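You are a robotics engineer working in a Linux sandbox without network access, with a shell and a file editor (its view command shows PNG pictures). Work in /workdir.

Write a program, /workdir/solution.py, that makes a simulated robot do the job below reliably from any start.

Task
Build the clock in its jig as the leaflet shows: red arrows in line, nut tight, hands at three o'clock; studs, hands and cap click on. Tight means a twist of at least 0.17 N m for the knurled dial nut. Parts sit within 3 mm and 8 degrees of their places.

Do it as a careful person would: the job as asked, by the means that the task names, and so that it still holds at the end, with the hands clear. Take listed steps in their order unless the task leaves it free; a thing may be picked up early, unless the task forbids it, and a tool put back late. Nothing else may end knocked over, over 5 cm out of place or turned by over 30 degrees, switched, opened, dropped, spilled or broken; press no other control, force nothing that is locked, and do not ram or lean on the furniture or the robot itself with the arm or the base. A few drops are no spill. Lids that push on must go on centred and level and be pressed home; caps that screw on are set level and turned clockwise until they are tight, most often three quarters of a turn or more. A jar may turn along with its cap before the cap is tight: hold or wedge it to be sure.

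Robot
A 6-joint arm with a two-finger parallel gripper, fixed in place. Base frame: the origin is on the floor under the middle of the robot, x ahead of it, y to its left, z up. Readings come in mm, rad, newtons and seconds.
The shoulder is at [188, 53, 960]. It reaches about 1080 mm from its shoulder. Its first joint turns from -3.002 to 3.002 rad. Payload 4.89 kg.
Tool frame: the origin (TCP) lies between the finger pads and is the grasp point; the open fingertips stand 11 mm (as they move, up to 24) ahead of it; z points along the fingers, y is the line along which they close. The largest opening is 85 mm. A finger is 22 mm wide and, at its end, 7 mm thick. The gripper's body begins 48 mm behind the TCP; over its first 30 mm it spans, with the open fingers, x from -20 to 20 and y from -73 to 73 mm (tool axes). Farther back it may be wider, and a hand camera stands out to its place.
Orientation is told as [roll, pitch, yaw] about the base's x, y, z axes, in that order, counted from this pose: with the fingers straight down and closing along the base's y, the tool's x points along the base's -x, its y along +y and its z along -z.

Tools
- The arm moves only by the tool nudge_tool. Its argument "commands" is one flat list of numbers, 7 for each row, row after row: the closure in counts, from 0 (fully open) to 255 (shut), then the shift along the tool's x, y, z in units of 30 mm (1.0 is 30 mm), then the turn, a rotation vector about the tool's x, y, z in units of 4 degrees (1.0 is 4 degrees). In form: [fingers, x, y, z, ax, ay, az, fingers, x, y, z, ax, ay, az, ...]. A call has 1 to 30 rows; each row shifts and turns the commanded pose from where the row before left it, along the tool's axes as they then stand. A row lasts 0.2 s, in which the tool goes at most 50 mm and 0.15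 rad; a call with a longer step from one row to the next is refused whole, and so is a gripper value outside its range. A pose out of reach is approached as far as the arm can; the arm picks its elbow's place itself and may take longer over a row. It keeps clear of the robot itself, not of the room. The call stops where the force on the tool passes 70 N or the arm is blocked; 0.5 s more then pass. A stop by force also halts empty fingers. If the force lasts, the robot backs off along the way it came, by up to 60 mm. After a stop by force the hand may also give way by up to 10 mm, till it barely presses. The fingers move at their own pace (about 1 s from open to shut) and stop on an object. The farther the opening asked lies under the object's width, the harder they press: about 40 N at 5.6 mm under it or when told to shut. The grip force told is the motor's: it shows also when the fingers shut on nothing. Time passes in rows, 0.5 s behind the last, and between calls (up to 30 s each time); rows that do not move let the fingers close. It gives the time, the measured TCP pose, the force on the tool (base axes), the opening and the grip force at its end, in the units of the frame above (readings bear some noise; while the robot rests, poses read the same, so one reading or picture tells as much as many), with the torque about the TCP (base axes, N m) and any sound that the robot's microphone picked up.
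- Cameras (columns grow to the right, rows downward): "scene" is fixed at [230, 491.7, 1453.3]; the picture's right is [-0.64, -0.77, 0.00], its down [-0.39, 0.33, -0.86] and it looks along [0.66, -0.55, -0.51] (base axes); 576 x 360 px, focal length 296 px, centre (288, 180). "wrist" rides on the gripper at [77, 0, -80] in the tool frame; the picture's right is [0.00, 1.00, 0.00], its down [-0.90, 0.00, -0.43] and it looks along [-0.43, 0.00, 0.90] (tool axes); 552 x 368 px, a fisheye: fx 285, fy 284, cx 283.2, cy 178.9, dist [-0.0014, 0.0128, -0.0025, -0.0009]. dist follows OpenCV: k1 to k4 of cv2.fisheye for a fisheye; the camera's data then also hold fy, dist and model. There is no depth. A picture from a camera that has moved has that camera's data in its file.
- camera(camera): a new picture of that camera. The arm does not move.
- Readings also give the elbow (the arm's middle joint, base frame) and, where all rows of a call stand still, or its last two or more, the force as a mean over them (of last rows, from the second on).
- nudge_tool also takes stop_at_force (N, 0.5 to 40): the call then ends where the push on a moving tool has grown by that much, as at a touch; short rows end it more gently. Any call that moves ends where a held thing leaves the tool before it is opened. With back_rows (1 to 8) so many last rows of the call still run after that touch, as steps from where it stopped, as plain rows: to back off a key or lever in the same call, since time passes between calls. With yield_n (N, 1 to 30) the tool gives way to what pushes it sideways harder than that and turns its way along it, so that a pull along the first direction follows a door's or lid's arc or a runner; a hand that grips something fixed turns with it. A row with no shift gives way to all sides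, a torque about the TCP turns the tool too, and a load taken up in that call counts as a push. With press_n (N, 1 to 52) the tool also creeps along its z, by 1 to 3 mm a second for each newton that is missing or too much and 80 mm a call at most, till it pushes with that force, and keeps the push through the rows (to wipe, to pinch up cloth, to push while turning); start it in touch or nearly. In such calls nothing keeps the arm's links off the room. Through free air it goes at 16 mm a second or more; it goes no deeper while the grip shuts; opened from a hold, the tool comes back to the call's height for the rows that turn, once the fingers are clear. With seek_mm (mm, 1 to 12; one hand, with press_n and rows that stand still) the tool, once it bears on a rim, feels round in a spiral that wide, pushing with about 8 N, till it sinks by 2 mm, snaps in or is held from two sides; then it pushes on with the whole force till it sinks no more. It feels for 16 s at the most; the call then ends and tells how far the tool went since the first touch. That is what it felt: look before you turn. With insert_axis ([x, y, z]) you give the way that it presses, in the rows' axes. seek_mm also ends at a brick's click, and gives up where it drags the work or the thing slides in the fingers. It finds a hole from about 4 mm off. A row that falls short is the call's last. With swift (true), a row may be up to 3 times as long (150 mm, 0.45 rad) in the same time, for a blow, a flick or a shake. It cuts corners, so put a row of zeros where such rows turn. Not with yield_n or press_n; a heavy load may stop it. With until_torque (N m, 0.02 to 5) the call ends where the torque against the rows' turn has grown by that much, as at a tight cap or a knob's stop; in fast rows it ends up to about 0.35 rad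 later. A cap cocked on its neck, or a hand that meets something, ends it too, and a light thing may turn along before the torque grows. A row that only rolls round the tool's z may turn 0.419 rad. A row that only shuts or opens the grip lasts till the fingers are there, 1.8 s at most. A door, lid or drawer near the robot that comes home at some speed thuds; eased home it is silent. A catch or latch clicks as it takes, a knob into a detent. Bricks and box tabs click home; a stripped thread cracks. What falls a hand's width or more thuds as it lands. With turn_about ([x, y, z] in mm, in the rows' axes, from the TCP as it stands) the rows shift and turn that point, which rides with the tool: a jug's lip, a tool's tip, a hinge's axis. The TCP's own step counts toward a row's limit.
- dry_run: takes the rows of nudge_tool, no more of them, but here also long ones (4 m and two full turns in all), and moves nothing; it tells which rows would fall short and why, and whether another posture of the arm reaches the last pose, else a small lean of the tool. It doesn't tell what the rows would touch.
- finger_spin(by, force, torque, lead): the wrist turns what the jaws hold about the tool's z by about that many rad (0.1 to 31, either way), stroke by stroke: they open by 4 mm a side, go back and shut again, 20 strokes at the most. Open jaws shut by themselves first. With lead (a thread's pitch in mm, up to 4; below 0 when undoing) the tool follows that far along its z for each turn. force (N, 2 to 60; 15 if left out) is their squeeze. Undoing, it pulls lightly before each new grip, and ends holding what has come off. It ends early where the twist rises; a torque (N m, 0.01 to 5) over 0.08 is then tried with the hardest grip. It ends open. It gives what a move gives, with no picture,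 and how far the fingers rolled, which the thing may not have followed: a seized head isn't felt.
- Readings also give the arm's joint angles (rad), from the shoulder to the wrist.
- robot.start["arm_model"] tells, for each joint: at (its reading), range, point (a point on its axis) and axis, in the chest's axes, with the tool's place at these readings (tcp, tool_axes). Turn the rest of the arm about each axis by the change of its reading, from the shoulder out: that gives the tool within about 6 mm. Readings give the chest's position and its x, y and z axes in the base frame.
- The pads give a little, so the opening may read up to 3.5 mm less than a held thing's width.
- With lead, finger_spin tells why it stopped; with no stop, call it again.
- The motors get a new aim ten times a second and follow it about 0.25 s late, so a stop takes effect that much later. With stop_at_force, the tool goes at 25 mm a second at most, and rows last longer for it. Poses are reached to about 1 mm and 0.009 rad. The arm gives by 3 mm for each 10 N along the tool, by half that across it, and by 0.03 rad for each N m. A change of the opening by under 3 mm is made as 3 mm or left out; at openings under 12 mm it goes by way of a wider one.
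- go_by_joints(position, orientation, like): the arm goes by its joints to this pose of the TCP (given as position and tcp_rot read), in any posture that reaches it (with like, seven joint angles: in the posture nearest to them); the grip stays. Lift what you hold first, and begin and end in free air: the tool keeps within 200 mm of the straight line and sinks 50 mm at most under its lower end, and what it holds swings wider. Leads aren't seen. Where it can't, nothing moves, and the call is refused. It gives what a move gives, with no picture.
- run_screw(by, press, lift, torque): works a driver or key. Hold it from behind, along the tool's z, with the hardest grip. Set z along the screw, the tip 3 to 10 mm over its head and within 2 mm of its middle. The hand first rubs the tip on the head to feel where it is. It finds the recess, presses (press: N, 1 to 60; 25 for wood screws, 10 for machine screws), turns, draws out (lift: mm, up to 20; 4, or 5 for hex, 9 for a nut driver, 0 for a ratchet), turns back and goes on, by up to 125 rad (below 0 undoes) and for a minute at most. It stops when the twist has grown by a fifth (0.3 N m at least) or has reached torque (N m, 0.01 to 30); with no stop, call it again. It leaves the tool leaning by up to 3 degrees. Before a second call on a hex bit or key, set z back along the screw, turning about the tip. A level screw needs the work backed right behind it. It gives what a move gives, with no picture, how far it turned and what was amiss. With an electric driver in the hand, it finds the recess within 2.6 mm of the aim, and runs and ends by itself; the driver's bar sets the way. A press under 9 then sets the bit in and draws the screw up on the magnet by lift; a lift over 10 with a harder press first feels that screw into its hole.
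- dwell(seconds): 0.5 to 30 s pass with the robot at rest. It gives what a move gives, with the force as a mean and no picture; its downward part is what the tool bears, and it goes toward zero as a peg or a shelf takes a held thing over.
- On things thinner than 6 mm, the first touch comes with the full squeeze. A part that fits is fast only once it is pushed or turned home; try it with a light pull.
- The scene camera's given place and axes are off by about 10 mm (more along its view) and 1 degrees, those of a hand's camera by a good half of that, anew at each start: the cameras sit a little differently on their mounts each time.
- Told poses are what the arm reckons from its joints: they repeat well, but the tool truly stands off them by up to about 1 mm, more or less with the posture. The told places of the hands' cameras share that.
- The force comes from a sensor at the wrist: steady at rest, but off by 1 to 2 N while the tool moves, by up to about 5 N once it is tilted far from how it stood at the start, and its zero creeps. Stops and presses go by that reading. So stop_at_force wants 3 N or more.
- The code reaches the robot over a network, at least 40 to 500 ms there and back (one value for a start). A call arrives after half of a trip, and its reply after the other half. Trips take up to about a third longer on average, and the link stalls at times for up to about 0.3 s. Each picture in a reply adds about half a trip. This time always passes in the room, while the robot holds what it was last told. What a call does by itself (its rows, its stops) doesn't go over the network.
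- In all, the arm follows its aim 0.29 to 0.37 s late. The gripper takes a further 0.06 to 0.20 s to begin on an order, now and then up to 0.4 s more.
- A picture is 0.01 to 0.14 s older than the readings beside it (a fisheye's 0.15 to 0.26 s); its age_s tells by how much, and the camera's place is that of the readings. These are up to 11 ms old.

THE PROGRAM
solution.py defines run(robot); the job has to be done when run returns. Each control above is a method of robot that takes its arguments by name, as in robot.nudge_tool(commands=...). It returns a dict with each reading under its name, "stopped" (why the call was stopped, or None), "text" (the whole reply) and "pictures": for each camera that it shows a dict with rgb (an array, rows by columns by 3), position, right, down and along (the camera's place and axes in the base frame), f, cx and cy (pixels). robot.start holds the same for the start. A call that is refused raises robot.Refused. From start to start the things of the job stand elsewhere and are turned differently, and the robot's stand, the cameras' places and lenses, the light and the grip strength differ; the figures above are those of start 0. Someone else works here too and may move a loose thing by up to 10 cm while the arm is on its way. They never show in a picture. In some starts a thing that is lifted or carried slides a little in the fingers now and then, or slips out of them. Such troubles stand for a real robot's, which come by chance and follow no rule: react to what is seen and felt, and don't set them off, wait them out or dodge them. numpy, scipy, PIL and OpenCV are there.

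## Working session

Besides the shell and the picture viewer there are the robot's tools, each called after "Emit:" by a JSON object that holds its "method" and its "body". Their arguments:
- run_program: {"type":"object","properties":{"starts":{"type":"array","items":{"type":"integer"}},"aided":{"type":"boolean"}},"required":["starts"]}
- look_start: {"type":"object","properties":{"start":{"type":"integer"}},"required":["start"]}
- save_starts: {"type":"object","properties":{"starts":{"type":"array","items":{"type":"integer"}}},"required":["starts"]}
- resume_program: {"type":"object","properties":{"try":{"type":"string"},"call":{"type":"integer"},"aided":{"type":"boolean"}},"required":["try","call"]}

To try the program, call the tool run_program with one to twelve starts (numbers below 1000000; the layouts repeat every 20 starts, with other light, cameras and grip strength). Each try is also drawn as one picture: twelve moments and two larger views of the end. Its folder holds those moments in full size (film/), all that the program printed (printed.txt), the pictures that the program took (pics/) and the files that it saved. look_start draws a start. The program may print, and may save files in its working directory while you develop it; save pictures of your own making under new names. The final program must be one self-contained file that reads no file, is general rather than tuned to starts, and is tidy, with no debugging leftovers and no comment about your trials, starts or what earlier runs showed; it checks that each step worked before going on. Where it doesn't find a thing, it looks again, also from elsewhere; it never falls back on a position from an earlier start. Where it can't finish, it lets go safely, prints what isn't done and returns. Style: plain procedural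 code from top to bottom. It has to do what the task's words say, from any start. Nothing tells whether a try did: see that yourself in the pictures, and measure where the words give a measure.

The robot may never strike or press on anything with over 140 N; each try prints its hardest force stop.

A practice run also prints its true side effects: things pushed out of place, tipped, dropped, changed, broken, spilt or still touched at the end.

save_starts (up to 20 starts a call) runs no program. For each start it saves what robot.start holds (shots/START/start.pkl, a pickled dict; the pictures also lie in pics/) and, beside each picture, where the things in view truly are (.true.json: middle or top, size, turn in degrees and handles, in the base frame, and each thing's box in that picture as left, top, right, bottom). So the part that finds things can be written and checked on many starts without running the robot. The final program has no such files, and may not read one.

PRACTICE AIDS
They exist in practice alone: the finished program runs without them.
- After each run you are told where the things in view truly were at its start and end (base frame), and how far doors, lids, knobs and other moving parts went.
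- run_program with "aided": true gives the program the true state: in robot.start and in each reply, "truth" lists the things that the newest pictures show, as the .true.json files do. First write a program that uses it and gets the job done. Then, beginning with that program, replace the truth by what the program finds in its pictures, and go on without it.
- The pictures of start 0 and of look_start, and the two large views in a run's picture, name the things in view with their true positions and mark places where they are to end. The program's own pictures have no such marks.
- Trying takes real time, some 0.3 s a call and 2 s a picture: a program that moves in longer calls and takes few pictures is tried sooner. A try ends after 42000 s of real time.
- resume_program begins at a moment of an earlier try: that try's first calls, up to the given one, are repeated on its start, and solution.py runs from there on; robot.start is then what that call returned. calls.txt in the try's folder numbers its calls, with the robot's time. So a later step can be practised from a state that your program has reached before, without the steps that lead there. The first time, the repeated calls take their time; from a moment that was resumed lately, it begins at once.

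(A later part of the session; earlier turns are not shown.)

```bash
cd /workdir && cat src/c_search.py src/d_arm.py src/d_world.py
```

```text
# ---------------------------------------------------------------- searching pictures for shapes

# The table's colour as this camera shows it.
cast = np.ones(3)


def free_pixels(view):
    """A mask of the picture without the gripper, the borders and the lens's dark corners."""
    if "free" not in view:
        mask = np.zeros(view["rgb"].shape[:2], np.uint8)
        cv2.circle(mask, tuple(int(c) for c in view["centre"]), 300, 1, -1)
        mask[:3], mask[-3:], mask[:, :3], mask[:, -3:] = 0, 0, 0, 0
        for part in gripper_solids(view["opening"], 3.0)[:-1]:
            outline = project(view, carry(view["tool"], part["corners"]))
            cv2.fillConvexPoly(mask, cv2.convexHull(outline.astype(np.int32)), 0)
        view["free"] = mask
    return view["free"]


def learn_cast(views):
    """Take the commonest greyish colour at table height for neutral."""
    area = np.stack(np.meshgrid(np.arange(500, 800, 6.0), np.arange(-600, 350, 6.0), [TABLE]), axis=-1)[:, :, 0]
    found = []
    for view in views:
        pixels = project(view, area)
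        found.append(sample(view["rgb"], pixels)[sample(free_pixels(view), pixels) > 0])
    found = np.vstack(found).astype(float) + 1
    found /= found.mean(axis=1, keepdims=True)
    cast[:] = np.median(found[np.ptp(found, axis=1) < 0.45], axis=0)


# Each paint's hue, how far that may stray, and its least saturation.
HUES = dict(red=(358, 16, 0.35), orange=(22, 11, 0.35), brass=(42, 16, 0.35), yellow=(57, 16, 0.15), wood=(35, 25, 0.1),
            blue=(225, 60, 0.1))


def paint_map(view, paint):
    """How much each pixel looks like the paint, from 0 to 1."""
    if paint not in view:
        balanced = np.minimum(view["rgb"] / cast, 255 / cast.max()) if paint == "yellow" else view["rgb"] / cast
        hue, saturation, value = cv2.split(cv2.cvtColor(balanced.astype(np.float32), cv2.COLOR_RGB2HSV))
        saturation = saturation * value / (value + 6)
        if paint in HUES:
            middle, width, least = HUES[paint]
            view[paint] = np.exp(-(wrap(hue - middle) / width) ** 4) * np.clip((saturation - least) / 0.45, 0, 1)
        elif paint == "steel":
            view[paint] = np.clip((0.36 - saturation) / 0.14, 0, 1)
        elif paint == "black":
            view[paint] = np.clip(3 - 4 * value / np.median(value), 0, 1) * np.clip(2 - saturation / 0.25, 0, 1)
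        else:
            low = np.clip(value * (1 - saturation), 0, 255)
            usual = cv2.medianBlur(low[::4, ::4].astype(np.uint8), 25).astype(np.float32)
            usual = cv2.resize(usual, low.shape[::-1]) + 1
            lighter = np.clip((low - usual) / np.clip(0.5 * (255 - usual), 15, 0.4 * usual + 15), 0, 1)
            view[paint] = lighter * np.clip(2 - saturation / 0.17, 0, 1)
    return view[paint]


def top_maps(views, area, height, cell, form, blur, blockers):
    """Seen from above at one height over the ground, merged over the views: the edges' doubled directions, and the paint."""
    x0, x1, y0, y1 = area
    size = int((x1 - x0) / cell / 8) * 8, int((y1 - y0) / cell / 8) * 8
    coarse = np.stack(np.meshgrid(x0 + cell * (np.arange(0, size[0], 8) + 3.5), y0 + cell * (np.arange(0, size[1], 8) + 3.5),
                                  [height], indexing="ij"), axis=-1)[:, :, 0]
    coarse[..., 2] += ground(coarse)
    total = np.zeros((*size, 4), np.float32)
    for view in views:
        rays = eye_of(view) - coarse
        distance = np.linalg.norm(rays, axis=-1)
        worth = (rays[..., 2] / distance) ** 4 * (300 / distance) ** 3
        worth[worth > 0.004] *= ~hidden(blockers, coarse[worth > 0.004], eye_of(view))
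        pixels, weight = (cv2.resize(a.astype(np.float32), size[::-1]) for a in (project(view, coarse), worth))
        weight *= cv2.erode(sample(free_pixels(view), pixels), np.ones((5, 5)))
        rows, columns = np.nonzero(weight > 0.004)
        if len(rows) == 0:
            continue
        window = np.s_[rows.min():rows.max() + 1, columns.min():columns.max() + 1]
        colour = cv2.GaussianBlur(sample(view["rgb"], pixels[window]).astype(np.float32), (0, 0), 0.8)
        level_of = np.linalg.norm(colour, axis=2, keepdims=True) + 30
        dx, dy = (edge_strength(cv2.Sobel(colour, -1, *order) / 4, colour, level_of, form["shading"])
                  for order in ((0, 1), (1, 0)))
        xx, yy, xy = (np.einsum("ijk,ijk->ij", a, b) for a, b in ((dx, dx), (dy, dy), (dx, dy)))
        strength = xx + yy + 0.035 ** 2
        # The table is as grey as steel, so for steel only the lack of its colour tells.
        paint = sample(paint_map(view, form["paint"]), pixels[window]) - (form["paint"] == "steel")
        layers = np.dstack([(xx - yy) / strength, 2 * xy / strength, paint, np.ones_like(paint)])
        total[window] += layers * weight[window][..., None]
    *edges, paint = cv2.split(total[..., :3] / (total[..., 3:] + 0.004))
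    return [cv2.GaussianBlur(layer, (0, 0), blur) * max(1.0, blur) for layer in edges] + [paint]


def top_template(form, T, cell, eye, height):
    """What top_maps would show of a shape that lies at the origin, in a picture taken from the eye."""
    def flat(points):
        rays = carry(T, points) - eye
        return (eye + rays * (height - eye[2]) / rays[:, 2:])[:, :2] / cell

    half = int(np.abs(flat(form["corners"])).max()) + 6
    points, along, weight = edge_points(form["solids"], carry(inverse(T), eye), cell / 2)
    along = flat(points + 0.01 * along) - flat(points)
    weight = weight * np.linalg.norm(along, axis=1)
    doubled = 2 * np.arctan2(along[:, 1], along[:, 0])
    template = np.zeros((2 * half + 1, 2 * half + 1, 3), np.float32)
    rows, columns = (np.round(flat(points)).astype(int) + half).T
    np.add.at(template, (rows, columns), -np.c_[np.cos(doubled), np.sin(doubled), 0 * doubled] * weight[:, None] / weight.sum())
    inside = np.zeros(template.shape[:2], np.uint8)
    for part in form["solids"]:
        if part["paint"]:
            outline = (flat(part["corners"])[:, ::-1] + half) * 16
            cv2.fillConvexPoly(inside, cv2.convexHull(outline.astype(np.int32)), 1, shift=4)
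    around = cv2.dilate(inside, np.ones((9, 9))) - cv2.dilate(inside, np.ones((3, 3)))
    inside, around = inside / max(inside.sum(), 1), around / max(around.sum(), 1)
    template[..., 2] = inside * max(0.15, abs(T[2, 2])) / 2 if form["paint"] == "steel" else inside - around
    return template


def match(layers, template):
    return sum(cv2.filter2D(layer, -1, part, borderType=cv2.BORDER_CONSTANT) for layer, part in zip(layers, cv2.split(template)))


def scaled_about(image, point, scale):
    if scale == 1:
        return image
    return cv2.warpAffine(image, np.c_[scale * np.eye(2), (1 - scale) * point[::-1]], image.shape[::-1])


def search(views, form, ways, area, cell, count, blur=0.7, blockers=(), lifts=None):
    """The likeliest poses of a shape in an area, so many for each way to lie, best first and with their scores.

    A way is a pose on the ground at the origin, the height at which it shows best, and the yaws to try.
    The pictures are matched as if all were taken from straight above. With lifts, the heights by which the shape
    may lie higher, each is matched from its own side; that holds in a small area only.
    """
    corner, centre = np.array([area[0], area[2], 0.0]), np.array([np.mean(area[:2]), np.mean(area[2:]), 0.0])
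    centre[2] = ground(centre)
    groups = [([view], eye_of(view) - centre) for view in views] if lifts else [(views, 1e4 * UP)]
    maps, found = {}, []
    for lying, height, yaws in ways:
        if height not in maps:
            maps[height] = [top_maps(group, area, height, cell, form, blur, blockers) for group, _ in groups]
        trials, best, best_trial = list(product(yaws, lifts or [0])), -1.0, 0
        for number, (yaw, lift) in enumerate(trials):
            if lift == trials[0][1]:
                scores = [match(layers, top_template(form, pose(yaw=yaw) @ lying, cell, eye, height))
                          for layers, (_, eye) in zip(maps[height], groups)]
            score = sum(scaled_about(one, (eye + centre - corner)[:2] / cell, 1 - lift / (eye[2] - height))
                        for one, (_, eye) in zip(scores, groups)) / len(groups)
            best, best_trial = np.maximum(best, score), np.where(score > best, number, best_trial)
        for _ in range(count):
            row, column = np.unravel_index(best.argmax(), best.shape)
            place, (yaw, lift) = corner + [row * cell, column * cell, 0], trials[best_trial[row, column]]
            found.append((pose(place + (ground(place) + lift) * UP, yaw) @ lying, best[row, column]))
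            cv2.circle(best, (int(column), int(row)), int(max(0.5 * form["size"], 11) / cell), -1.0, -1)
    return sorted(found, key=lambda pair: -pair[1])


def paint_share(views, form, T, blockers=()):
    """How much of the shape's painted parts shows that paint."""
    inner = []
    for part in (part for part in form["solids"] if part["paint"]):
        corners = part["corners"]
        if form["paint"] == "steel":
            # Its sides mirror what is around it, so only the topmost face counts.
            face = np.argmax(part["normals"] @ T[2, :3])
            corners = corners[corners @ part["normals"][face] > part["offsets"][face] - 0.1]
        inner += [share * corners + (1 - share) * corners.mean(axis=0) for share in (0.3, 0.6)]
    points = carry(T, np.vstack(inner))
    total = weight = 1e-9
    for view in views:
        seen = points[in_sight(view, points) & ~hidden(blockers, points, eye_of(view))]
        if len(seen):
            nearness = np.linalg.norm(eye_of(view) - T[:3, 3]) ** -2
            total += nearness * sample(paint_map(view, form["paint"]), project(view, seen)[None]).sum()
            weight += nearness * len(seen)
    return total / (weight + 1e-8)
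# ---------------------------------------------------------------- the arm's build

SHOULDER = np.array([60.0, 0.0, 960.0])
UPPER_ARM, FOREARM, SIDE_OFFSET, WRIST_LINK, HAND_LENGTH = 425.0, 392.0, 134.0, 100.0, 242.0

# aim: the commanded tool pose; tool: the measured one; counts: the commanded closure;
# wrist: 1, or -1 while the wrist is folded over, which lets the hand come in low and pointing outward;
# held: the name of the held part; grip: its pose in the tool's frame; load: balls that fill it;
# looks: the pictures that show it so; first_grip: its pose before them; width: the opening at which it is held;
# snapped: whether it was heard to click on; offsets: the camera's told places in the tool's frame.
arm = dict(aim=None, tool=None, counts=0.0, reply=None, wrist=1, held=None, grip=None, load=(), looks=[],
           first_grip=None, width=-1.0, snapped=False, offsets=[])


def cross(a, b):
    return np.array([a[1] * b[2] - a[2] * b[1], a[2] * b[0] - a[0] * b[2], a[0] * b[1] - a[1] * b[0]])


def arm_posture(place, ahead):
    """The arm's build for a TCP place and a finger direction."""
    wrist = place - HAND_LENGTH * ahead
    span = np.linalg.norm((wrist - SHOULDER)[:2])
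    swing = heading(wrist - SHOULDER) - np.degrees(np.arcsin(min(1.0, SIDE_OFFSET / span)))
    outward, left = toward(swing), toward(swing + 90)
    link = unit(cross(ahead, left)) * arm["wrist"]
    bend = wrist - WRIST_LINK * link
    forearm_end = bend - SIDE_OFFSET * left
    stretch = np.linalg.norm(forearm_end - SHOULDER)
    along = (forearm_end - SHOULDER) / stretch
    share = min((stretch ** 2 + UPPER_ARM ** 2 - FOREARM ** 2) / (2 * stretch), UPPER_ARM)
    elbow = SHOULDER + along * share + cross(along, left) * np.sqrt(UPPER_ARM ** 2 - share ** 2)
    forearm_dip, link_dip = (heading((v @ outward, -v[2])) for v in (forearm_end - elbow, link))
    return dict(wrist=wrist, bend=bend, forearm_end=forearm_end, elbow=elbow, link=link, left=left, span=span,
                stretch=stretch, fold=wrap(link_dip - forearm_dip + 10) - 10)


def wrist_roll(T):
    """The last joint's angle at a tool pose."""
    link = arm_posture(T[:3, 3], T[:3, 2])["link"]
    return np.degrees(np.arctan2(link @ T[:3, 1], -link @ T[:3, 0]))


def rolled_pose(place, ahead, roll):
    """The tool pose with this finger direction and this angle of the last joint."""
    link = arm_posture(place, ahead)["link"]
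    T = pose(place)
    T[:3, :3] = np.c_[-link, cross(ahead, -link), ahead]
    return T @ pose(yaw=roll)


def wrist_room(T, posture):
    """The room between the gripper's body and the forearm's end. Under about 12 mm the robot may refuse to go on."""
    return np.linalg.norm(abs((posture["forearm_end"] - T[:3, 3]) @ T[:3, :3]) - (0, 45, 115)) - 74


def within_reach(T):
    posture = arm_posture(T[:3, 3], T[:3, 2])
    return (230 < posture["stretch"] < UPPER_ARM + FOREARM - 12 and posture["span"] > 230
            and (-175 if posture["stretch"] > 345 else -125) < posture["fold"] < 148
            and abs(wrist_roll(T)) < 169 and abs(T[:3, 2] @ posture["left"]) < 0.96 and wrist_room(T, posture) > 0)
# ---------------------------------------------------------------- what stands where, and keeping clear of it

# world: the things whose poses are known; lost: where the others were last; built: the parts in the clock;
# handled: the parts that have been in the fingers, and so may have come to lie any way up;
# shunned: tool poses at which something has gone wrong.
world, lost, built, handled, shunned = {}, {}, [], set(), []


def placed(form, T):
    """A shape's solids at a pose."""
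    solids = []
    for part in form["solids"]:
        normals, corners = part["normals"] @ T[:3, :3].T, carry(T, part["corners"])
        solids.append(dict(part, corners=corners, normals=normals, offsets=part["offsets"] + normals @ T[:3, 3],
                           low=corners.min(axis=0), high=corners.max(axis=0)))
    return solids


def remember(name, form, T):
    solids = [part for part in placed(form, T) if not part["flat"]]
    world[name] = dict(form=form, pose=T, solids=solids, low=np.min([s["low"] for s in solids], axis=0),
                       high=np.max([s["high"] for s in solids], axis=0))


def forget(name):
    lost[name] = world.pop(name)["pose"]


def pose_of(name):
    return world[name]["pose"]


def ground(points):
    """The height of the table, or of the plate or dial on it, under the points."""
    level = np.full(np.shape(points)[:-1], TABLE)
    for name in {"jig", "board", "dial", "dial rest" if "dial" in built else "dial"} & set(world):
        plate = world[name]["solids"][0]
        over = (points @ plate["normals"][:-2].T < plate["offsets"][:-2]).all(axis=-1)
        level[over] = np.maximum(level[over], plate["corners"][len(plate["corners"]) // 2:, 2].mean())
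    return level


def middle_of(name):
    return carry(pose_of(name), world[name]["form"]["middle"])


def solids_but(*names):
    return [s for name, thing in world.items() if name not in names for s in thing["solids"]]


def chain(start, end, count, mirror=((1, 1),)):
    """Balls (x, y, z, radius) along a line, with their mirror images in x and y."""
    return np.vstack([np.linspace(start, end, count) * [sx, sy, 1, 1] for sx, sy in mirror])


@lru_cache(maxsize=None)
def hand_balls(width):
    """Balls that fill the gripper and its camera, in the tool's frame."""
    half, tip = width / 2, fingertip(width)
    both, four = ((1, 1), (1, -1)), ((1, 1), (1, -1), (-1, 1), (-1, -1))
    knuckle = (6, 53.5 + 11 * (width / 85) ** 2, -65 - 0.2 * max(width - 24, 0), 9)
    return np.vstack([
        *[chain((-10.5, half + y, tip - z, 0.5), (10.5, half + y, tip - z, 0.5), 7, both)
          for y, z in ((0.5, 0.5), (3.5, 0.5), (6.5, 0.5), (0.5, 4), (6.5, 4), (0.5, 8), (7, 8), (0.5, 13), (7, 13))],
        chain((7, half + 4, tip - 16, 4), (7, half + 4, tip - 36, 4), 4, four),
        chain((4, half + 6, tip - 15, 5), (4, half + 15, tip - 38, 10), 4, four),
        chain((6, half + 18, tip - 46, 9), knuckle, 4, four),
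        chain(knuckle, (6, 32, -92, 10), 3, four),
        chain((12, half + 8, tip - 47, 8), (12, 14, -75, 8), 4, four),
        chain((0, 0, -70, 22), (0, 20, -72, 22), 2, both),
        [(*40 * toward(a)[:2], -88, 15) for a in range(0, 360, 45)],
        chain((0, 0, -110, 46), (0, 0, -290, 52), 6),
        chain((82, 0, -91, 24), (50, 0, -110, 24), 3)])


def filling(form, T):
    """Small balls that fill a shape at a pose."""
    step = max(4.0, form["size"] / 7)
    low, high = form["corners"].min(axis=0), form["corners"].max(axis=0)
    sides = [np.linspace(a, b, int((b - a) / step) + 2) for a, b in zip(low, high)]
    grid = np.array(list(product(*sides)))
    depth = np.min([(grid @ s["normals"].T - s["offsets"]).max(axis=1) for s in form["solids"]], axis=0)
    return np.c_[carry(T, grid), np.ones(len(grid))][depth < step / 2]


def body_balls(T, width, load=()):
    """The hand, what it holds, the wrist and the forearm at a tool pose."""
    local = np.vstack([hand_balls(round(width)), np.reshape(load, (-1, 4))])
    posture = arm_posture(T[:3, 3], T[:3, 2])
    bend, end, elbow = posture["bend"], posture["forearm_end"], posture["elbow"]
    return np.vstack([np.c_[carry(T, local[:, :3]), local[:, 3]],
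                      np.linspace([*posture["wrist"], 58], [*bend, 70], 3),
                      np.linspace([*bend, 70], [*end, 86], 3), np.linspace([*end, 70], [*elbow, 65], 5)])


def clearance(balls, but=(), enough=12.0, above=1):
    """The least room between the balls and the known things. Room above a thing counts `above` times."""
    least = enough
    reach = balls[:, 3:] + enough
    lows, highs = balls[:, :3] - reach, balls[:, :3] + reach
    for name, thing in world.items():
        if name in but:
            continue
        near = balls[((highs > thing["low"]) & (lows < thing["high"])).all(axis=1)]
        for s in thing["solids"] if len(near) else ():
            rooms = (near[:, :3] @ s["normals"].T - s["offsets"] - near[:, 3:]) * np.where(s["normals"][:, 2] > 0.95, above, 1)
            least = min(least, rooms.max(axis=1).min())
    return least


def room_along(poses, width, load=(), but=(), enough=12.0, above=1):
    """The least room that the arm has on its way through the poses; far below zero if one is out of reach."""
    if not all(within_reach(T) for T in poses):
        return -1000.0
    return clearance(np.vstack([body_balls(T, width, load) for T in poses]), but, enough, above)
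```

```bash
cd /workdir && cat src/e_motion.py src/f_looking.py
```

```text
# ---------------------------------------------------------------- moving the arm


class Setback(Exception):
    """A step did not go as it should."""


class DeadEnd(Setback):
    """Trying again would not help."""


def note(reply):
    arm["reply"] = reply
    arm["tool"] = hand_pose(reply["position"], *np.degrees(reply["tcp_rot"][::-1]))
    arm["wrist"] = 1 if reply["joint angles"][5] > 0 else -1
    arm["snapped"] |= "snap" in str(reply.get("heard"))
    return reply


def opening():
    return arm["reply"]["grip_width"]


def counts_for(width):
    return float(np.clip((85.2 - width) / 0.3341, 0, 255))


def raised(T, by):
    return shifted(T, by * UP)


def between(A, B, share):
    """A pose on the straight way from A to B. Wide turns go the way round that the last joint allows."""
    turn = wrist_roll(B) - wrist_roll(A)
    if angle_between(A, B) < 25 and abs(turn) < 180:
        return stepped(A, np.r_[B[:3, 3] - A[:3, 3], turn_between(A, B)] * share)
    mixed = A + (B - A) * share
    return rolled_pose(mixed[:3, 3], unit(mixed[:3, 2]), wrist_roll(A) + turn * share)


def line_to(start, goal, step=35.0, turn=7.0):
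    count = int(max(1, np.ceil(gap(start, goal) / step), np.ceil(angle_between(start, goal) / turn)))
    while True:
        poses = [between(start, goal, i / count) for i in range(count + 1)]
        if max(angle_between(A, B) for A, B in zip(poses, poses[1:])) < 1.15 * turn or count > 150:
            return poses[1:]
        count += 1 + count // 4


def rows_for(poses, counts):
    rows, last = [], arm["aim"]
    for T, closure in zip(poses, counts):
        step = inverse(last) @ T
        rows += [closure, *(step[:3, 3] / 30), *(Rotation.from_matrix(step[:3, :3]).as_rotvec(degrees=True) / 4)]
        last = T
    return [float(x) for x in rows]


def follow(robot, poses, counts=None, **options):
    """Send the tool through the poses, a row each. True if it got to the last one unhindered."""
    counts = np.broadcast_to(arm["counts"] if counts is None else counts, len(poses))
    for first in range(0, len(poses), 30):
        part = slice(first, first + 30)
        reply = note(robot.nudge_tool(commands=rows_for(poses[part], counts[part]), **options))
        arm["aim"], arm["counts"] = poses[part][-1], counts[part][-1]
        hindered = reply["stopped"] or gap(arm["aim"], arm["tool"]) > 10 or angle_between(arm["aim"], arm["tool"]) > 4
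        if hindered or "press_n" in options:
            arm["aim"] = arm["tool"]
            return not hindered
    return True


def go(robot, goal, step=35.0, turn=7.0, **options):
    return follow(robot, line_to(arm["aim"], goal, step, turn), **options)


def set_fingers(robot, width):
    if abs(counts_for(width) - arm["counts"]) > 1:
        follow(robot, [arm["aim"]] * 2, counts_for(width))


def rest(robot):
    return note(robot.dwell(seconds=0.5))


def route(start, goal):
    """Poses that lead from start to goal clear of everything: straight, or up, across and down."""
    width, load = opening(), arm["load"]
    wanted = min(10.0, room_along([start, goal], width, load) - 0.5)
    ways = [[goal]]
    lower, higher = sorted([start[2, 3], goal[2, 3]])
    for height in sorted({max(lower, h) for h in (higher, higher + 25, higher + 60, 920.0, 1000.0, 1100.0)}):
        over_start, over_goal = (raised(T, max(0.0, height - T[2, 3])) for T in (start, goal))
        middle = (start[:3, 3] + goal[:3, 3]) / 2
        bearing = heading(middle - SHOULDER)
        ahead = -UP if arm["wrist"] > 0 else unit(toward(bearing) - UP / 2)
        upright = rolled_pose(SHOULDER * [1, 1, 0] + (540 + 100 * ahead[0]) * toward(bearing) + max(height, 880) * UP, ahead,
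                              (wrist_roll(start) + wrist_roll(goal)) / 2)
        ways += [[over_start, over_goal, goal], [over_start, upright, over_goal, goal], [upright, goal]]
    for way in ways:
        poses = []
        for corner in way:
            last = poses[-1] if poses else start
            if gap(last, corner) + angle_between(last, corner) > 0.01:
                poses += line_to(last, corner) + [corner] * 2
        steps = list(zip([start] + poses, poses))
        passed = poses + [between(A, B, 0.5) for A, B in steps] + [goal]
        midway = [T for T in passed if min(gap(T, start), gap(T, goal)) > 45]
        if (all(angle_between(A, B) < 8.4 for A, B in steps) and room_along(passed, width, load) >= max(wanted, -20)
                and (wanted >= 10 or not midway or room_along(midway, width, load) >= 10)):
            return poses or [goal]
    return None


def travel(robot, goal):
    poses = route(arm["aim"], goal)
    if poses is None or not follow(robot, poses):
        shunned.append(goal)
        raise Setback(f"the arm was stopped on its way ({arm['reply']['stopped']})" if poses else "there is no clear way")


def fold_wrist(robot, side):
    """Bring the wrist to its usual side (1) or fold it over (-1), high up, by way of the fingers pointing left."""
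    if arm["wrist"] == side:
        return
    centre = SHOULDER + [420, 0, 140]
    swing = -np.degrees(np.arcsin(SIDE_OFFSET / 420))
    ahead = unit(toward(swing + 90 - 25 * side) - 0.05 * UP)
    gate = rolled_pose(centre + HAND_LENGTH * ahead, ahead, 0)
    travel(robot, gate)
    beyond = turned_about(centre, UP, 50 * side) @ gate
    like = np.array(rest(robot)["joint angles"]) * [1, 1, 1, 1, 1, -1, 1]
    note(robot.go_by_joints(position=beyond[:3, 3].tolist(), orientation=told_angles(beyond), like=like.tolist()))
    arm["aim"] = arm["tool"]
    if arm["wrist"] != side:
        raise Setback("the wrist did not fold")


def look(robot):
    """A wrist picture of the arm at rest in free air, or barely touching."""
    rest(robot)
    view = new_view(robot.camera(camera="wrist")["pictures"]["wrist"], arm["tool"], opening())
    # The camera's place is told more finely than the tool's, so the tool's is worked out from it.
    arm["offsets"].append(inverse(view["tool"]) @ view["told"])
    offset = pose(np.mean(arm["offsets"], axis=0)[:3, 3])
    offset[:3, :3] = Rotation.from_matrix(np.array(arm["offsets"])[:, :3, :3]).mean().as_matrix()
    arm["tool"] = view["tool"] = view["told"] @ inverse(offset)
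    if gap(arm["aim"], arm["tool"]) > 1.5 or angle_between(arm["aim"], arm["tool"]) > 0.7:
        arm["aim"] = arm["tool"]
    return view
# ---------------------------------------------------------------- looking for things

# How far a pose may be off, in mm and degrees: of a thing that lies flat, and of one that may lean on another.
LYING = np.array([3, 3, 0.4, 0.2, 0.2, 10])
LEANING = np.array([3, 3, 3, 10, 10, 10])


def viewpoint(point, distance, yaw, pitch, roll=0.0):
    """The tool pose from which the camera sees a point in the free middle of its picture."""
    T = hand_pose((0, 0, 0), yaw, pitch, roll)
    T[:3, 3] = point - carry(T, np.array([77, 0, -80]) + distance * unit(np.array([-0.36, 0, 0.93])))
    return T


def look_at(robot, point, distance, turn, pitch, roll=0.0, but=()):
    """A picture of a point, from as near to the wished pose as is free. turn counts from straight outward."""
    outward = heading(point - SHOULDER)
    options = product((0, 25, 50, 90, 140), (0, -20, 20, -40, 40, -70, 70), (0, 12, -12, 25, 38, 50))
    for farther, turned, lean in sorted(options, key=lambda o: 0.6 * o[0] + 0.5 * abs(o[1]) + abs(o[2])):
        T = viewpoint(point, distance + farther, outward + turn + turned, pitch, roll)
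        T = turned_about(point, toward(outward - 90), lean) @ T
        if T[2, 2] > -0.6 or room_along([T], opening(), arm["load"]) < 11:
            continue
        if hidden(solids_but("unknown", *but), point[None] + 12 * UP, carry(T, (77, 0, -80)))[0]:
            continue
        poses = route(arm["aim"], T)
        if poses and follow(robot, poses):
            return [look(robot)]
    return []


def close_views(robot, name, T, turns=(-110, 0, 110)):
    """Pictures of a thing from near by."""
    form = FORMS[name]
    point, distance = carry(T, form["middle"]), max(145.0, 110 + form["size"])
    turns = sorted(turns, reverse=bool(wrist_roll(arm["aim"]) < 0))
    return [view for turn in turns for view in look_at(robot, point, distance, turn, -4, but=[name, *built])]


def calibrate(views, jig):
    """Find how the camera sits on its mount, together with the jig's pose."""
    spread = np.r_[8, 8, 12, np.radians([1.5, 1.5, 1.5]), 20, 20, 0.3, np.radians([0.1, 0.1, 3])]
    x = np.r_[mount, np.zeros(6)]
    for reach, share in ((16, 0.3), (12, 0.5), (12, 1), (8, 1), (5, 1), (3, 1), (2, 1), (2, 1)):
        chosen = views[:max(3, int(share * len(views)))]
        form = JIG if reach < 6 else dict(JIG, solids=JIG["solids"][:2])
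        traces = [t for t in (trace_edges(v, form, stepped(jig, x[6:]), reach) for v in chosen) if t]
        weight = np.concatenate([t["weight"] * t["trust"] for t in traces]) / 4
        x = solve_robustly(lambda x: edge_misses(traces, stepped(jig, x[6:]), x[:6]), x, weight, 0 * x, spread, 0.5 * reach)
        mount[:] = x[:6]
    for view in views:
        view.pop("free", None)
    return stepped(jig, x[6:]), support(traces)


def remember_bench(jig, leaflet):
    remember("jig", JIG, jig)
    remember("room", ROOM, jig)
    remember("leaflet", LEAFLET, leaflet)


def expect_unknown(height):
    """Keep the hand this high over the table while things on it are still unseen."""
    remember("unknown", shape([box(-260, 400, -700, 700, -8, height - 8)]), pose_of("jig"))


def find_bench(robot):
    """Find the jig and the leaflet, and set the camera right by the jig. Returns the pictures taken."""
    views = []
    for x, z in ((500, 1050), (430, 1120), (540, 1100)):
        for y in sorted((200, -120, -440), reverse=bool(arm["tool"][1, 3] > -120)):
            go(robot, hand_pose((x, y, z)))
            views.append(look(robot))
        learn_cast(views)
        world.clear()
        mount[:] = 0
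        jig = search(views, JIG, [(pose(8 * UP), 8, range(-12, 13, 4))], (380, 1060, -560, 300), 2.5, 1, blur=2)[0][0]
        x, y = jig[:2, 3]
        area = (x + 110, x + 380, y - 480, y + 480)
        leaflet = search(views, LEAFLET_FOOT, [(UPRIGHT, 0, range(-16, 17, 2))], area, 2.5, 1, blur=2)[0][0]
        leaflet = fit(views, LEAFLET, leaflet, [15, 30, 5, 0.5, 0.5, 3], (14, 8, 4))[0]
        remember_bench(jig, shifted(leaflet, (-25, 0, 0)))
        expect_unknown(70)
        near = [view for way in ((320, 0, 20), (280, -60, 5), (260, -120, 10), (200, -90, 0, 20), (210, 0, -15),
                                 (190, 0, 30), (200, 60, 0, -20), (250, 110, 10))
                for view in look_at(robot, carry(jig, (15, 0, 0)), *way)]
        jig, quality = calibrate(near + views, jig)
        if quality > 0.55:
            remember_bench(jig, fit(views + near, LEAFLET, leaflet, [15, 30, 1, 0.5, 0.5, 3], (10, 5, 3))[0])
            return near + views
    raise Setback("the jig is not to be seen")


def tour(robot, attempt):
    """Pictures of the table; later attempts go farther afield and look from other sides."""
    aside, turn = ((0, 0), (60, 45), (-40, -45))[attempt % 3]
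    rows = [(-120, (-520, -340, -160, 40, 260)), (130, (260, 0, -180, -350, -520))]
    if attempt:
        rows = [(-120, range(-540, 541, 180)), (110, range(540, -541, -180)), (320, range(-540, 541, 180))]
    return [view for x, ys in rows for y in ys
            for view in look_at(robot, carry(pose_of("jig"), (x + aside / 2, y + aside, -8)), 270, turn, 12, but=FORMS)]


def blockers_of(name):
    return solids_but("room", "unknown", "jig", "board", name)


def arrow_share(views, form, T, blockers=()):
    """How much of the arrow on the movement or the dial shows red."""
    return paint_share(views, shape([dict(form["solids"][1], paint=True)]), T, blockers)


def likeness(views, name, T, spread, reaches=(5, 3, 2, 2), expected=False):
    """The pose refined, and how well edges and paint bear it out, from 0 to 1.

    Glare may hide the paint, so it counts less where the thing is expected, and on the nut, which nothing resembles.
    """
    blockers = blockers_of(name) + [s for plate in {"jig", "board"} & set(world) - {name} for s in world[plate]["solids"]]
    T, edges, seen = fit(views, FORMS[name], T, spread, reaches, blockers)
    paint = paint_share(views, FORMS[name], T, blockers)
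    if name == "movement" and tilt_of(T) < 45:
        paint = arrow_share(views, MOVEMENT, T, blockers)
    return T, edges * min(1.0, seen / 0.5) * min(1.0, paint / 0.45 + 0.5 * (expected or name == "nut"))


def turned_over(nut):
    return nut @ pose((0, 0, 9)) @ UPSIDE_DOWN


def way_to_lie(name, T):
    """For a search: the thing on the ground this way up, the height at which it shows best, and the yaws worth trying."""
    form = FORMS[name]
    T = raised(grounded(form, T), 28 * (name == "dial"))
    height = dict(dial=34, board=8, movement=18, hanger=10).get(name, 15 if "hand" in name else 8)
    if name in handled and name != "dial":
        height = 3 * round(0.7 * carry(T, form["solids"][0]["corners"])[:, 2].max() / 3)
    return T, height, [0] if form["turned"] and abs(T[2, 2]) > 0.99 else range(0, 360, form["turn"])


def ways_to_lie(name):
    return [way_to_lie(name, T) for T in FORMS[name]["rests"][:None if name in handled else 1]]


def ways_to_lean(name):
    """Every way up, in steps of 20 degrees; for a thing that has not been handled, those near its usual rest."""
    form = FORMS[name]
    sides = {tilt: 1 if form["turned"] else int(17 * np.sin(np.radians(tilt)) + 1) for tilt in range(0, 181, 20)}
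    poses = [pose(pitch=tilt) @ pose(yaw=360 * side / count) for tilt, count in sides.items() for side in range(count)]
    return [(*way_to_lie(name, T)[:2], range(0, 360, 30 if form["turned"] else 12)) for T in poses
            if name in handled or T[2, :3] @ form["rests"][0][2, :3] > 0.9]


def can_lie(name, T):
    """False for a pose in the table, or in another thing."""
    form = FORMS[name]
    body = form["solids"][0]
    balls = [[*carry(T, form["core"]), min(body["high"] - body["low"]) / 2]]
    if form["size"] < 80:
        balls += [[*corner, 0.0] for corner in carry(T, form["corners"])]
    return clearance(np.array(balls), but=("unknown", "dial rest", name), enough=0) > -2.5


def best_match(views, name, guesses, spread, reaches):
    """The guess that the pictures bear out best, refined, and its likeness."""
    form = FORMS[name]
    turns = range(0, 360, 30 if form["turned"] else 90 if name == "movement" else 180 if form["size"] < 80 else 360)
    guesses += [turned_about(carry(T, form["middle"]), UP, turn) @ T for T in guesses[:3] for turn in turns[1:]]
    found = [likeness(views, name, guess, spread, reaches) for guess in guesses]
    guesses = [T for T, _ in sorted(found, key=lambda pair: -pair[1])[:6]]
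    if name == "hanger":
        # Its two plates are easily taken for each other.
        guesses += [T @ turned_about((29.75, 0, -7.75), (0, 1, 0), 180) for T in guesses]
    found = [likeness(views, name, T, spread) for T in guesses]
    return max([(T, quality * can_lie(name, T)) for T, quality in found], key=lambda pair: pair[1])


def recognise(views, name, T):
    """Try the ways in which the thing may lie at about this pose, and take the best. Lying flat is the likelier way."""
    form = FORMS[name]
    if name == "dial":
        red = [arrow_share(views, DIAL, T @ pose(yaw=yaw)) for yaw in range(0, 360, 3)]
        T = T @ pose(yaw=3 * np.argmax(np.convolve(red[-1:] + red + red[:1], [1, 1, 1], "valid")))
    if form["size"] > 80 or not views:
        return best_match(views, name, [T], LYING, (7, 4))
    x, y, _ = carry(T, form["middle"])
    area, blockers = (x - 72, x + 72, y - 72, y + 72), blockers_of(name)
    found = search(views, form, ways_to_lie(name), area, 1.0, 2, 0.7, blockers, [0])
    best, quality = best_match(views, name, [guess for guess, _ in found] + [T], LYING, (7, 4))
    if quality < 0.62 or name == "hanger" or "hand" in name:
        found = search(views, form, ways_to_lean(name), area, 1.5, 1, 1.3, blockers, range(0, 22, 3)) if quality < 0.62 else []
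        leaning, other = best_match(views, name, [guess for guess, _ in found[:20]] + [best], LEANING, (9, 6, 4))
        if other > quality + 0.06 * (name in handled or form["turned"]):
            best, quality = leaning, other
    if form["turned"] and abs(best[2, 2]) < 0.8:
        best = best @ pose(yaw=heading(-best[2, :2]))
    # The nut looks alike either way up, so it is taken to lie the way nearest to that in which it was left.
    if name == "nut" and best[:3, 2] @ lost.get(name, UPRIGHT)[:3, 2] < 0:
        best = turned_over(best)
    return best, quality


def nearest_views(views, point, count=4):
    showing = [view for view in views if in_sight(view, point[None], 6)[0]]
    return sorted(showing, key=lambda view: np.linalg.norm(eye_of(view) - point))[:count]


def candidates(views, name, barren, far):
    """Poses at which the pictures seem to show the thing, best first, but for places that were looked at in vain."""
    form = FORMS[name]
    x, y = pose_of("jig")[:2, 3]
    big = form["size"] > 80
    area = (x - 218, x + 340, y - 630, y + 330)
    if big or far:
        area = (x - (330 if big else 228), x + 460, y - 700, y + 660)
    cell, count, blur = (2.5, 2, 2) if big else (1.25, 6, 0.7)
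    found = search(views, form, ways_to_lie(name), area, cell, len(barren) + count, blur, blockers_of(name))
    found = [(T, score) for T, score in found if score > 0.01]
    merit = [(0.1 + likeness(nearest_views(views, carry(T, form["middle"])), name, T, LEANING, (5, 3))[1]) ** 2
             * np.sqrt(score) / (1 + gap(T, lost.get(name, T)) / 200) for T, score in found]
    chosen, known = [], [thing["pose"] for thing in world.values() if thing["form"] is form]
    for T in (found[i][0] for i in np.argsort(merit)[::-1]):
        if all(np.linalg.norm(carry(T - other, form["middle"])) > 10 for other in barren + known + chosen):
            chosen.append(T)
    return chosen


def identify(robot, name, T, enough=0.5):
    """Look closely at a place, and remember the thing if it is there. Returns the likeness."""
    T, quality = recognise(close_views(robot, name, T), name, T)
    if quality > enough:
        remember(name, FORMS[name], T)
        if name == "dial" and T[2, 3] > TABLE + 26 and gap(T, pose_of("jig")) > 100:
            remember("dial rest", DIAL_REST, T)
    return quality


def seen_in_place(views, name):
    """False if the pictures show the place where a thing was, without the thing."""
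    corners = carry(pose_of(name), FORMS[name]["corners"]) + 3 * UP
    showing = [view for view in nearest_views(views, middle_of(name))
               if (in_sight(view, corners) & ~hidden(blockers_of(name), corners, eye_of(view))).mean() > 0.6]
    return not showing or likeness(showing, name, pose_of(name), LYING / 2, (3, 2), True)[1] > 0.28


def loose_things():
    return [name for name in FORMS if name not in built]


def take_stock(robot, wanted, views):
    """Make sure of where the loose things are; wanted ones that these pictures don't show are sought all over the table."""
    loose = loose_things()
    barren = {name: [] for name in loose}
    for attempt in range(4):
        for name in loose:
            if name in world and not seen_in_place(views, name):
                forget(name)
                identify(robot, name, lost[name])
        for name in loose:
            missing = [other for other in loose if other not in world and FORMS[other] is FORMS[name]]
            if name in missing[:1]:
                expect_unknown(30 if "movement" in world and "dial" in world else 60)
                enough = 0.41 if attempt else 0.47
                for T in candidates(views, name, barren[name][-6:], attempt > 1 or name in handled)[:len(missing) + 1 + bool(attempt)]:
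                    if missing and identify(robot, missing[0], T, enough) < 0.33:
                        barren[name].append(T)
                    missing = [other for other in missing if other not in world]
        if all(name in world for name in wanted) or attempt == 3:
            break
        views = tour(robot, attempt)
    world.pop("unknown", None)
```

```bash
cd /workdir && cat src/g_grasps.py
```

```text
# ---------------------------------------------------------------- choosing grasps
# A grasp holds the tool's pose in the part's frame, the part's pose in the tool's frame once the pads have
# centred it, its width, the opening on the way in, and a cost that is weighed against millimetres of room.

AMPLE_ROOM = 4.0
LEANS = (0, -15, 15, -30, 30, -45, 45)
WIDE_LEANS = (*LEANS, 55, 63)


def pinch(point, width, spin, lean, aside=0.0):
    """A tool pose whose pads close on the upright through a point, with their lowest corner at its height."""
    T = hand_pose((0, 0, 0), spin, lean)
    side = 1 if lean <= 0 else -1
    corner = point - side * toward(spin) * (11 * (1 - abs(lean) / 45) + aside)
    return shifted(T, corner - carry(T, (11 * side, 0, fingertip(width))))


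def grasp_variants(tool, width, cost, exact=True):
    """The grasp with a wide opening, and with narrow ones for cramped places."""
    return [dict(tool=tool @ pose((0, off, 0)), grip=inverse(tool), width=width, open=width + margin, cost=cost + extra,
                 exact=exact)
            for margin, off, extra in ((10, 0, 0), (6, 0, 0.3), (7, 2, 0.6), (7, -2, 0.6))]


def exact_grasps(name):
    """Grasps in which a part's pose is sure enough to fit it."""
    if name == "movement":
        ways = [(pinch((0, 0, floor), 55.2, spin, lean), 55.2, abs(lean) / 20)
                for spin, lean, floor in product((0, 90, 180, 270), LEANS, (7.5, 2))]
    elif name == "hanger":
        # Held far from its hole, it swings in the fingers as soon as it bears on the shaft.
        ways = [(pinch((x, 0, floor), 24, spin, lean), 24, abs(lean) / 60 + x / 10 + (floor + 5.5) / 3)
                for spin, lean, x, floor in product((0, 180), (*LEANS, -22, 22), (0, 5, 12, 20, 26), (-5.5, -3))]
    elif "stud" in name:
        ways = [(pinch((6.3 - 22 * np.sin(np.radians(slope)), 0, -0.3), 13.8, 180, 90 - slope, 11 * (1 - slope / 45)),
                 13.8, (slope - 8) / 6) for slope in (8, 11, 14, 18)]
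    elif "hand" in name:
        ways = [(pinch((0, 0, 1.3), 13.2, spin + skew, lean), 13.2, abs(lean) / 20 + abs(skew) / 12)
                for spin, skew, lean in product((0, 180), (0, -10, 10), LEANS)]
    else:
        width = 23.7 if name == "nut" else 12.9
        ways = [(pinch((0, 0, 1.3), width, spin, lean, aside), width, abs(lean) / 15 + abs(aside) / 8)
                for spin, lean, aside in product(range(0, 360, 20), LEANS, (0, -6, 6)) if lean == 0 or aside == 0]
    return [grasp for way in ways for grasp in grasp_variants(*way)]


def edge_grasps_of_hanger():
    """Grasps of the hanger as it lies, wherever the pads cover enough of its edges.

    The fingers may come in askew, with a wide opening: the pads turn the hanger straight as they close.
    """
    T = pose_of("hanger")
    along = unit(cross(T[:3, 1], UP))
    frame = pose(T[:3, 3])
    frame[:3, :3] = np.c_[along, T[:3, 1], cross(along, T[:3, 1])]
    bends = [(-7.5, 0, 0.75), (29.75, 0, 0.75), (29.75, 0, -16.25), (44, 0, -16.25)]
    strip = carry(inverse(frame) @ T, np.vstack([np.linspace(a, b, int(np.abs(np.subtract(a, b)).sum()))
                                                 for a, b in zip(bends, bends[1:])]))
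    lowest = carry(inverse(frame) @ T, HANGER["corners"])[:, 2].min()
    roll = np.clip(np.degrees(np.arcsin(T[2, 1])), -20, 20)
    skews = [(UP, skew) for skew in (0, -15, 15, -28, 28, -40, 40, -50, 50, -60, 60)] + [(along, -roll)] * int(abs(roll) > 8)
    grasps = []
    for x, floor, spin, lean in product(np.arange(strip[:, 0].min() - 6, strip[:, 0].max() + 9, 5), (1, 5, 11), (0, 180), WIDE_LEANS):
        tool = pinch((x, 0, lowest + floor), 24, spin, lean)
        depth = 9.5 - np.abs(carry(inverse(tool), strip)[:, ::2] - [0, fingertip(24) - 11]).max(axis=1)
        covered = strip[depth > 0]
        if len(covered) >= 8:
            point, tool = carry(frame, covered.mean(axis=0)), frame @ tool
            cost = 1 + abs(lean) / 40 + max(0, 26 - len(covered)) / 8
            grasps += [dict(tool=inverse(T) @ turned_about(point, axis, skew) @ tool, grip=inverse(tool) @ T, width=24,
                            open=min(85, 34 + 1.1 * abs(skew)), cost=cost + abs(skew) / 20, exact=False) for axis, skew in skews]
    return grasps


def rough_grasps(name):
    """Grasps of a part's main body as it lies, from any side: good enough to put it somewhere else."""
    T, form = pose_of(name), FORMS[name]
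    if name == "hanger" and abs(T[2, 1]) < 0.7:
        return edge_grasps_of_hanger()
    corners = carry(T, form["corners"] if form["turned"] else form["solids"][0]["corners"])
    centre = carry(T, form["core"])
    if form["turned"]:
        lying = abs(T[2, 2]) < 0.7
        spins = [(heading(T[:3, 2]) + skew, lying * (0.8 * bool(skew % 90) + 0.3 * bool(skew % 180)))
                 for skew in range(0, 360, 15)]
    else:
        spins = [(heading(T[:3, k]) + turn, 1.5 * (k != 1)) for k in range(3) if abs(T[2, k]) < 0.6 for turn in (90, 270)]
    grasps = []
    for (spin, extra), lean, aside, floor in product(spins, WIDE_LEANS, (0, -6, 6), (1, 4, 12) if name == "movement" else (1, 4)):
        across = toward(spin + 90)
        span = (corners - centre) @ across
        point = centre + across * (span.max() + span.min()) / 2
        point[2] = corners[:, 2].min() + floor
        if lean == 0 or (aside == 0 and (floor == 1 or not form["turned"])):
            cost = 0.3 + extra + abs(lean) / 30 + abs(aside) / 12 + floor / 5
            grasps += grasp_variants(inverse(T) @ pinch(point, np.ptp(span), spin, lean, aside), np.ptp(span), cost, False)
    return grasps


def awkwardness(tool):
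    """A cost for rolling or bending the wrist far, and for coming in as in a try that failed."""
    failures = sum(np.linalg.norm((T - tool)[:2, 3]) < 20 and angle_between(T, tool) < 12 for T in shunned)
    cramped = max(0.0, 14 - wrist_room(tool, arm_posture(tool[:3, 3], tool[:3, 2])))
    return abs(wrist_roll(tool)) / 400 + cramped / 5 + 1.5 * failures


def room_to_pick(name, T, grasp):
    tool = T @ grasp["tool"]
    room = room_along([raised(tool, z) for z in (1, 8, 20, 45)], grasp["open"], enough=AMPLE_ROOM, above=3)
    if room > -5:
        room = min(room, room_along([raised(tool, 1)], grasp["width"], but=[name], enough=AMPLE_ROOM, above=3))
    return room


def room_to_place(name, tool, width):
    poses = [raised(tool, z) for z in (1, 12, 35, 70)]
    return room_along(poses, width + 6, but=[name], enough=AMPLE_ROOM, above=3)


def best_goal(name, grip, width, goals):
    """The pose among the goals to which a part in this grip is best brought, with the room there and the merit."""
    best = (None, -1000.0, -1000.0)
    options = [(cost + awkwardness(goal @ inverse(grip)), goal) for goal, cost in goals]
    for cost, goal in sorted(options, key=lambda option: option[0]):
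        if AMPLE_ROOM - cost < best[2]:
            break
        room = room_to_place(name, goal @ inverse(grip), width)
        if room - cost > best[2]:
            best = (goal, room, room - cost)
    return best


def best_grasp(name, grasps, goals_of):
    """The grasp that leaves the most room both where the part lies and at one of its goals, and that room."""
    T = pose_of(name)
    best, best_room, best_merit = None, -1000.0, -1000.0
    options = [(grasp["cost"] + awkwardness(T @ grasp["tool"]), grasp) for grasp in grasps]
    for cost, grasp in sorted(options, key=lambda option: option[0]):
        if AMPLE_ROOM - cost < best_merit:
            break
        room = room_to_pick(name, T, grasp)
        if room - cost > best_merit and room > -1:
            room = min(room, best_goal(name, grasp["grip"], grasp["width"], goals_of(grasp))[1])
            if room - cost > best_merit and room > -2:
                best, best_room, best_merit = grasp, room, room - cost
    return best, best_room


def free_spots(name, near):
    """Three places on the table, with their costs, where a part can lie with room all round and in easy reach."""
    jig = pose_of("jig")
    spots, chosen = [], []
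    for x, y in product(range(-150, 140, 20), range(-540, 480, 20)):
        spot = carry(jig, (x, y, TABLE - PLATE))
        distance = np.linalg.norm((spot - SHOULDER)[:2])
        if np.hypot(x, y) > 160 and 400 < distance < 800:
            ring = np.array([[*spot[:2], TABLE + z, 0.0] for z in (4, 30)])
            room = clearance(ring, ("room", "unknown", name), 120) - FORMS[name]["size"]
            cost = max(0, 45 - room) / 5 + max(0, 90 - room) / 60 + max(0, distance - 700) / 100 + 1.5 * (y > -100)
            spots.append((cost + np.linalg.norm(spot - near) / 400, spot))
    for cost, spot in sorted(spots, key=lambda option: option[0]):
        if len(chosen) < 3 and all(np.linalg.norm(spot - other) > 70 for _, other in chosen):
            chosen.append((cost, spot))
    return [(cost - chosen[0][0], spot) for cost, spot in chosen]


def ways_out(name):
    """The shifts by which a part can be dragged, first those that end in the open and in easy reach."""
    start, options = middle_of(name), []
    balls = filling(FORMS[name], raised(pose_of(name), 2.5)) * [1, 1, 1, 0]
    wanted = min(0.0, clearance(balls, [name])) - 0.3
    for yaw, length in product(range(0, 360, 15), (25, 45)):
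        shift = length * toward(yaw)
        if all(clearance(balls + [*shift * share, 0], [name]) > wanted for share in np.linspace(0.1, 1, 10)):
            end = start + shift
            room = clearance(np.array([[*end, 0], [*end + 15 * UP, 0]]), [name], 40 + FORMS[name]["size"], above=30)
            distance = np.linalg.norm((end - SHOULDER)[:2])
            options.append((abs(ground(end) - ground(start)) + max(0, abs(distance - 600) - 150) - room, shift))
    return [shift for _, shift in sorted(options, key=lambda option: option[0])]


def best_drag(name):
    """A pose of the shut fingertips on top of a part, and the shift by which they can drag it. None if there is none."""
    form = FORMS[name]
    corners = carry(pose_of(name), form["corners"] if name == "hanger" else form["solids"][0]["corners"])
    top = corners[corners[:, 2] > corners[:, 2].max() - 1.5]
    middle = np.array([*top.mean(axis=0)[:2], top[:, 2].max()])
    points = [middle, *(middle + 0.7 * (top[::len(top) // 7 + 1] - middle) * [1, 1, 0])]
    tools = [pinch(point, 0, spin, lean, -11 * (1 + lean / 45) * bool(lean))
             for point, lean, spin in product(points, (0, -20, -40, -50), range(0, 360, 15))]
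    tools = [tool for tool in tools if room_along([raised(tool, z) for z in (1, 8, 20, 45)], 0, above=3) > 1.5]
    for shift, tool in product(ways_out(name), sorted(tools, key=lambda tool: awkwardness(tool) // 1)):
        if room_along([shifted(tool, shift * share) for share in np.linspace(0, 1, 8)], 0, but=[name], above=3) > 1.5:
            return tool, shift
    return None


def way_to_lay(name, grip, width):
    """The pose, as near to its usual rest as the hand allows, in which a part in this grip is let go on the table.

    Returns it with a cost for the angle by which the part still has to topple and the height by which it has to fall.
    """
    form = FORMS[name]
    wanted = -grip[:3, :3] @ form["rests"][0][2, :3]
    if form["turned"] and abs(form["rests"][0][2, 2]) < 0.5:
        wanted = unit(UP + [0.01, 0, 0] - grip[:3, 2] * grip[2, 2])
    pads = np.array(list(product((-11, 11), (-width / 2 - 11, width / 2 + 11), [fingertip(width)])))
    balls = np.vstack([[ball for ball in hand_balls(round(width + 6)) if ball[2] < -10], [0, 0, -HAND_LENGTH, 95]])
    axis = unit(cross(wanted, UP + [0.01, 0, 0]))
    for angle in range(0, 180, 3):
        down = Rotation.from_rotvec(np.radians(angle) * axis).apply(wanted)
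        part_depth, pad_depth = (carry(grip, form["corners"]) @ down).max(), (pads @ down).max()
        if (balls[:, :3] @ down + balls[:, 3]).max() + 2 < max(part_depth, pad_depth):
            break
    lying = pose()
    lying[:3, :3] = Rotation.align_vectors([-UP], [down @ grip[:3, :3]])[0].as_matrix()
    fall = max(0.0, pad_depth - part_depth)
    return raised(grounded(form, lying), fall), angle / 8 + fall / 4


def parking_goals(name, grip, width, spots):
    """Poses on the free spots for a part in this grip, with their costs. A stud is best taken with its head to the robot."""
    lying = way_to_lay(name, grip, width)[0]
    goals = [(pose(spot, yaw) @ lying, cost) for cost, spot in spots for yaw in range(0, 360, 30)]
    return [(T, cost + ("stud" in name) * max(0.0, 4 * T[:3, 2] @ toward(heading(T[:3, 3] - SHOULDER) - 15))) for T, cost in goals]


# The dial is pinched at its rim with the fingers one over the other. They come in sloping, so that
# the hand clears the table, and raise the rim until the dial lies along them.
DIAL_SLOPE, DIAL_TILT, DIAL_DROP, DIAL_GAP = 25.0, 7.5, 13.5, 24.0


def tipped(T, bearing, point, angle):
    """The motion that raises the side of the dial at this bearing, about a point given from that side."""
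    side = T @ pose(yaw=bearing)
    return turned_about(carry(side, point), -side[:3, 1], angle)


def rim_tool(bearing, flip):
    """The tool's pose in the dial's frame."""
    return pose(yaw=bearing) @ pose((83, 0, 3), pitch=-90) @ pose(yaw=90 * flip)


def dial_pick_pose(dial, bearing, flip, raised_by):
    level = tipped(dial, bearing, (72, 0, 3), DIAL_SLOPE - raised_by) @ dial @ rim_tool(bearing, flip)
    return tipped(dial, bearing, (-48, 0, 0), raised_by) @ level


def dial_over_seat(seat, bearing):
    return raised(tipped(seat, bearing, (0, 0, 0), DIAL_TILT) @ seat, DIAL_DROP)


def dial_release_poses(tool, seat, bearing):
    """The hand lets the rim down on the posts as it slopes again, and then draws back."""
    start, side = carry(tool, (0, 0, 16)), seat @ pose(yaw=bearing)
    way = carry(side, (77, 0, 3)) - start
    poses = [shifted(turned_about(start, -side[:3, 1], (DIAL_SLOPE - DIAL_TILT) * share) @ tool, way * share)
             for share in np.linspace(0.1, 1, 10)]
    return poses + [poses[-1] @ pose((0, 0, -back)) for back in (8, 16, 24, 32, 40)]


def best_rim_grasp(dial, seat, but=()):
    """The wrist's side, the bearing and the camera's side that leave most room on the rest and on the jig, and that room."""
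    options, now = [], arm["wrist"]
    for arm["wrist"], bearing, flip in product((1, -1), range(0, 360, 5), (1, -1)):
        holding = dial_over_seat(seat, bearing) @ rim_tool(bearing, flip)
        room = room_along([holding, raised(holding, 30), raised(holding, 70)], 8, but=["dial", *but], above=3)
        if room > -5:
            picking = [dial_pick_pose(dial, bearing, flip, angle) for angle in (0, 12, DIAL_SLOPE)]
            start = picking[0] @ pose((0, 0, -40))
            leaving = dial_release_poses(holding, seat, bearing)
            poses = picking + [start, raised(start, 50), raised(picking[-1], 60), raised(leaving[-1], 60)] + leaving[2::3]
            wide = room_along(poses, DIAL_GAP, but=["dial", *but], above=3)
            cost = max(awkwardness(T) + 2 * (T[:3, 2] @ arm_posture(T[:3, 3], T[:3, 2])["left"]) ** 4
                       for T in (holding, start, picking[-1]))
            merit = min(room, wide) + wide / 10 - cost + 0.3 * arm["wrist"]
            options.append((merit, arm["wrist"], bearing, flip, min(room, wide)))
    arm["wrist"] = now
    return max(options, default=(0, 1, 0, 1, -1000.0))[1:]


def free_holes(name, holes):
    """The mouths of those of the dial's holes that hold no other stud."""
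    taken = [middle_of(other) for other in built if "stud" in other and other != name]
    mouths = carry(pose_of("dial"), np.array(holes) + 6 * UP)
    return [mouth for mouth in mouths if all(np.linalg.norm(mouth - stud) > 12 for stud in taken)]


def seats(name):
    """The poses in which a part belongs in the clock, with their costs."""
    jig = pose_of("jig")
    twelve = heading(jig[:3, 0])
    if name == "movement":
        return [(pose(jig[:3, 3], twelve), 0)]
    if "stud" in name:
        hole = free_holes(name, STUD_HOLES[:1] if name == "white stud" else STUD_HOLES[1:])[0]
        return [(pose(hole, yaw), 0) for yaw in range(0, 360, 10)]
    # Tightening the nut drags the dial a little clockwise.
    twelve += 1.5 * (name == "dial")
    height = {"hanger": 18, "dial": 20, "nut": 26, "hour hand": 38, "minute hand": 45, "cap": 52}[name]
    floor = pose_of("dial")[2, 3] - 20 if "dial" in built else jig[2, 3]
    place = [*carry(pose_of("movement"), height * UP)[:2], floor + height]
    if "hand" in name:
        twelve = heading(pose_of("dial")[:3, 0])
    yaws = range(0, 360, 20) if FORMS[name]["turned"] else [twelve - 90 * (name == "hour hand")]
    return [(pose(place, yaw), 0) for yaw in yaws]


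def releases(name):
    """The poses in which a part is let go: over its seat by as much as the fingers or its own fit keep it from it."""
    height = {"movement": 2.5, "hanger": 6.0, "nut": NUT_ON_THREAD}.get(name, 1.0)
    return [(raised(T, height), cost) for T, cost in seats(name)]
```

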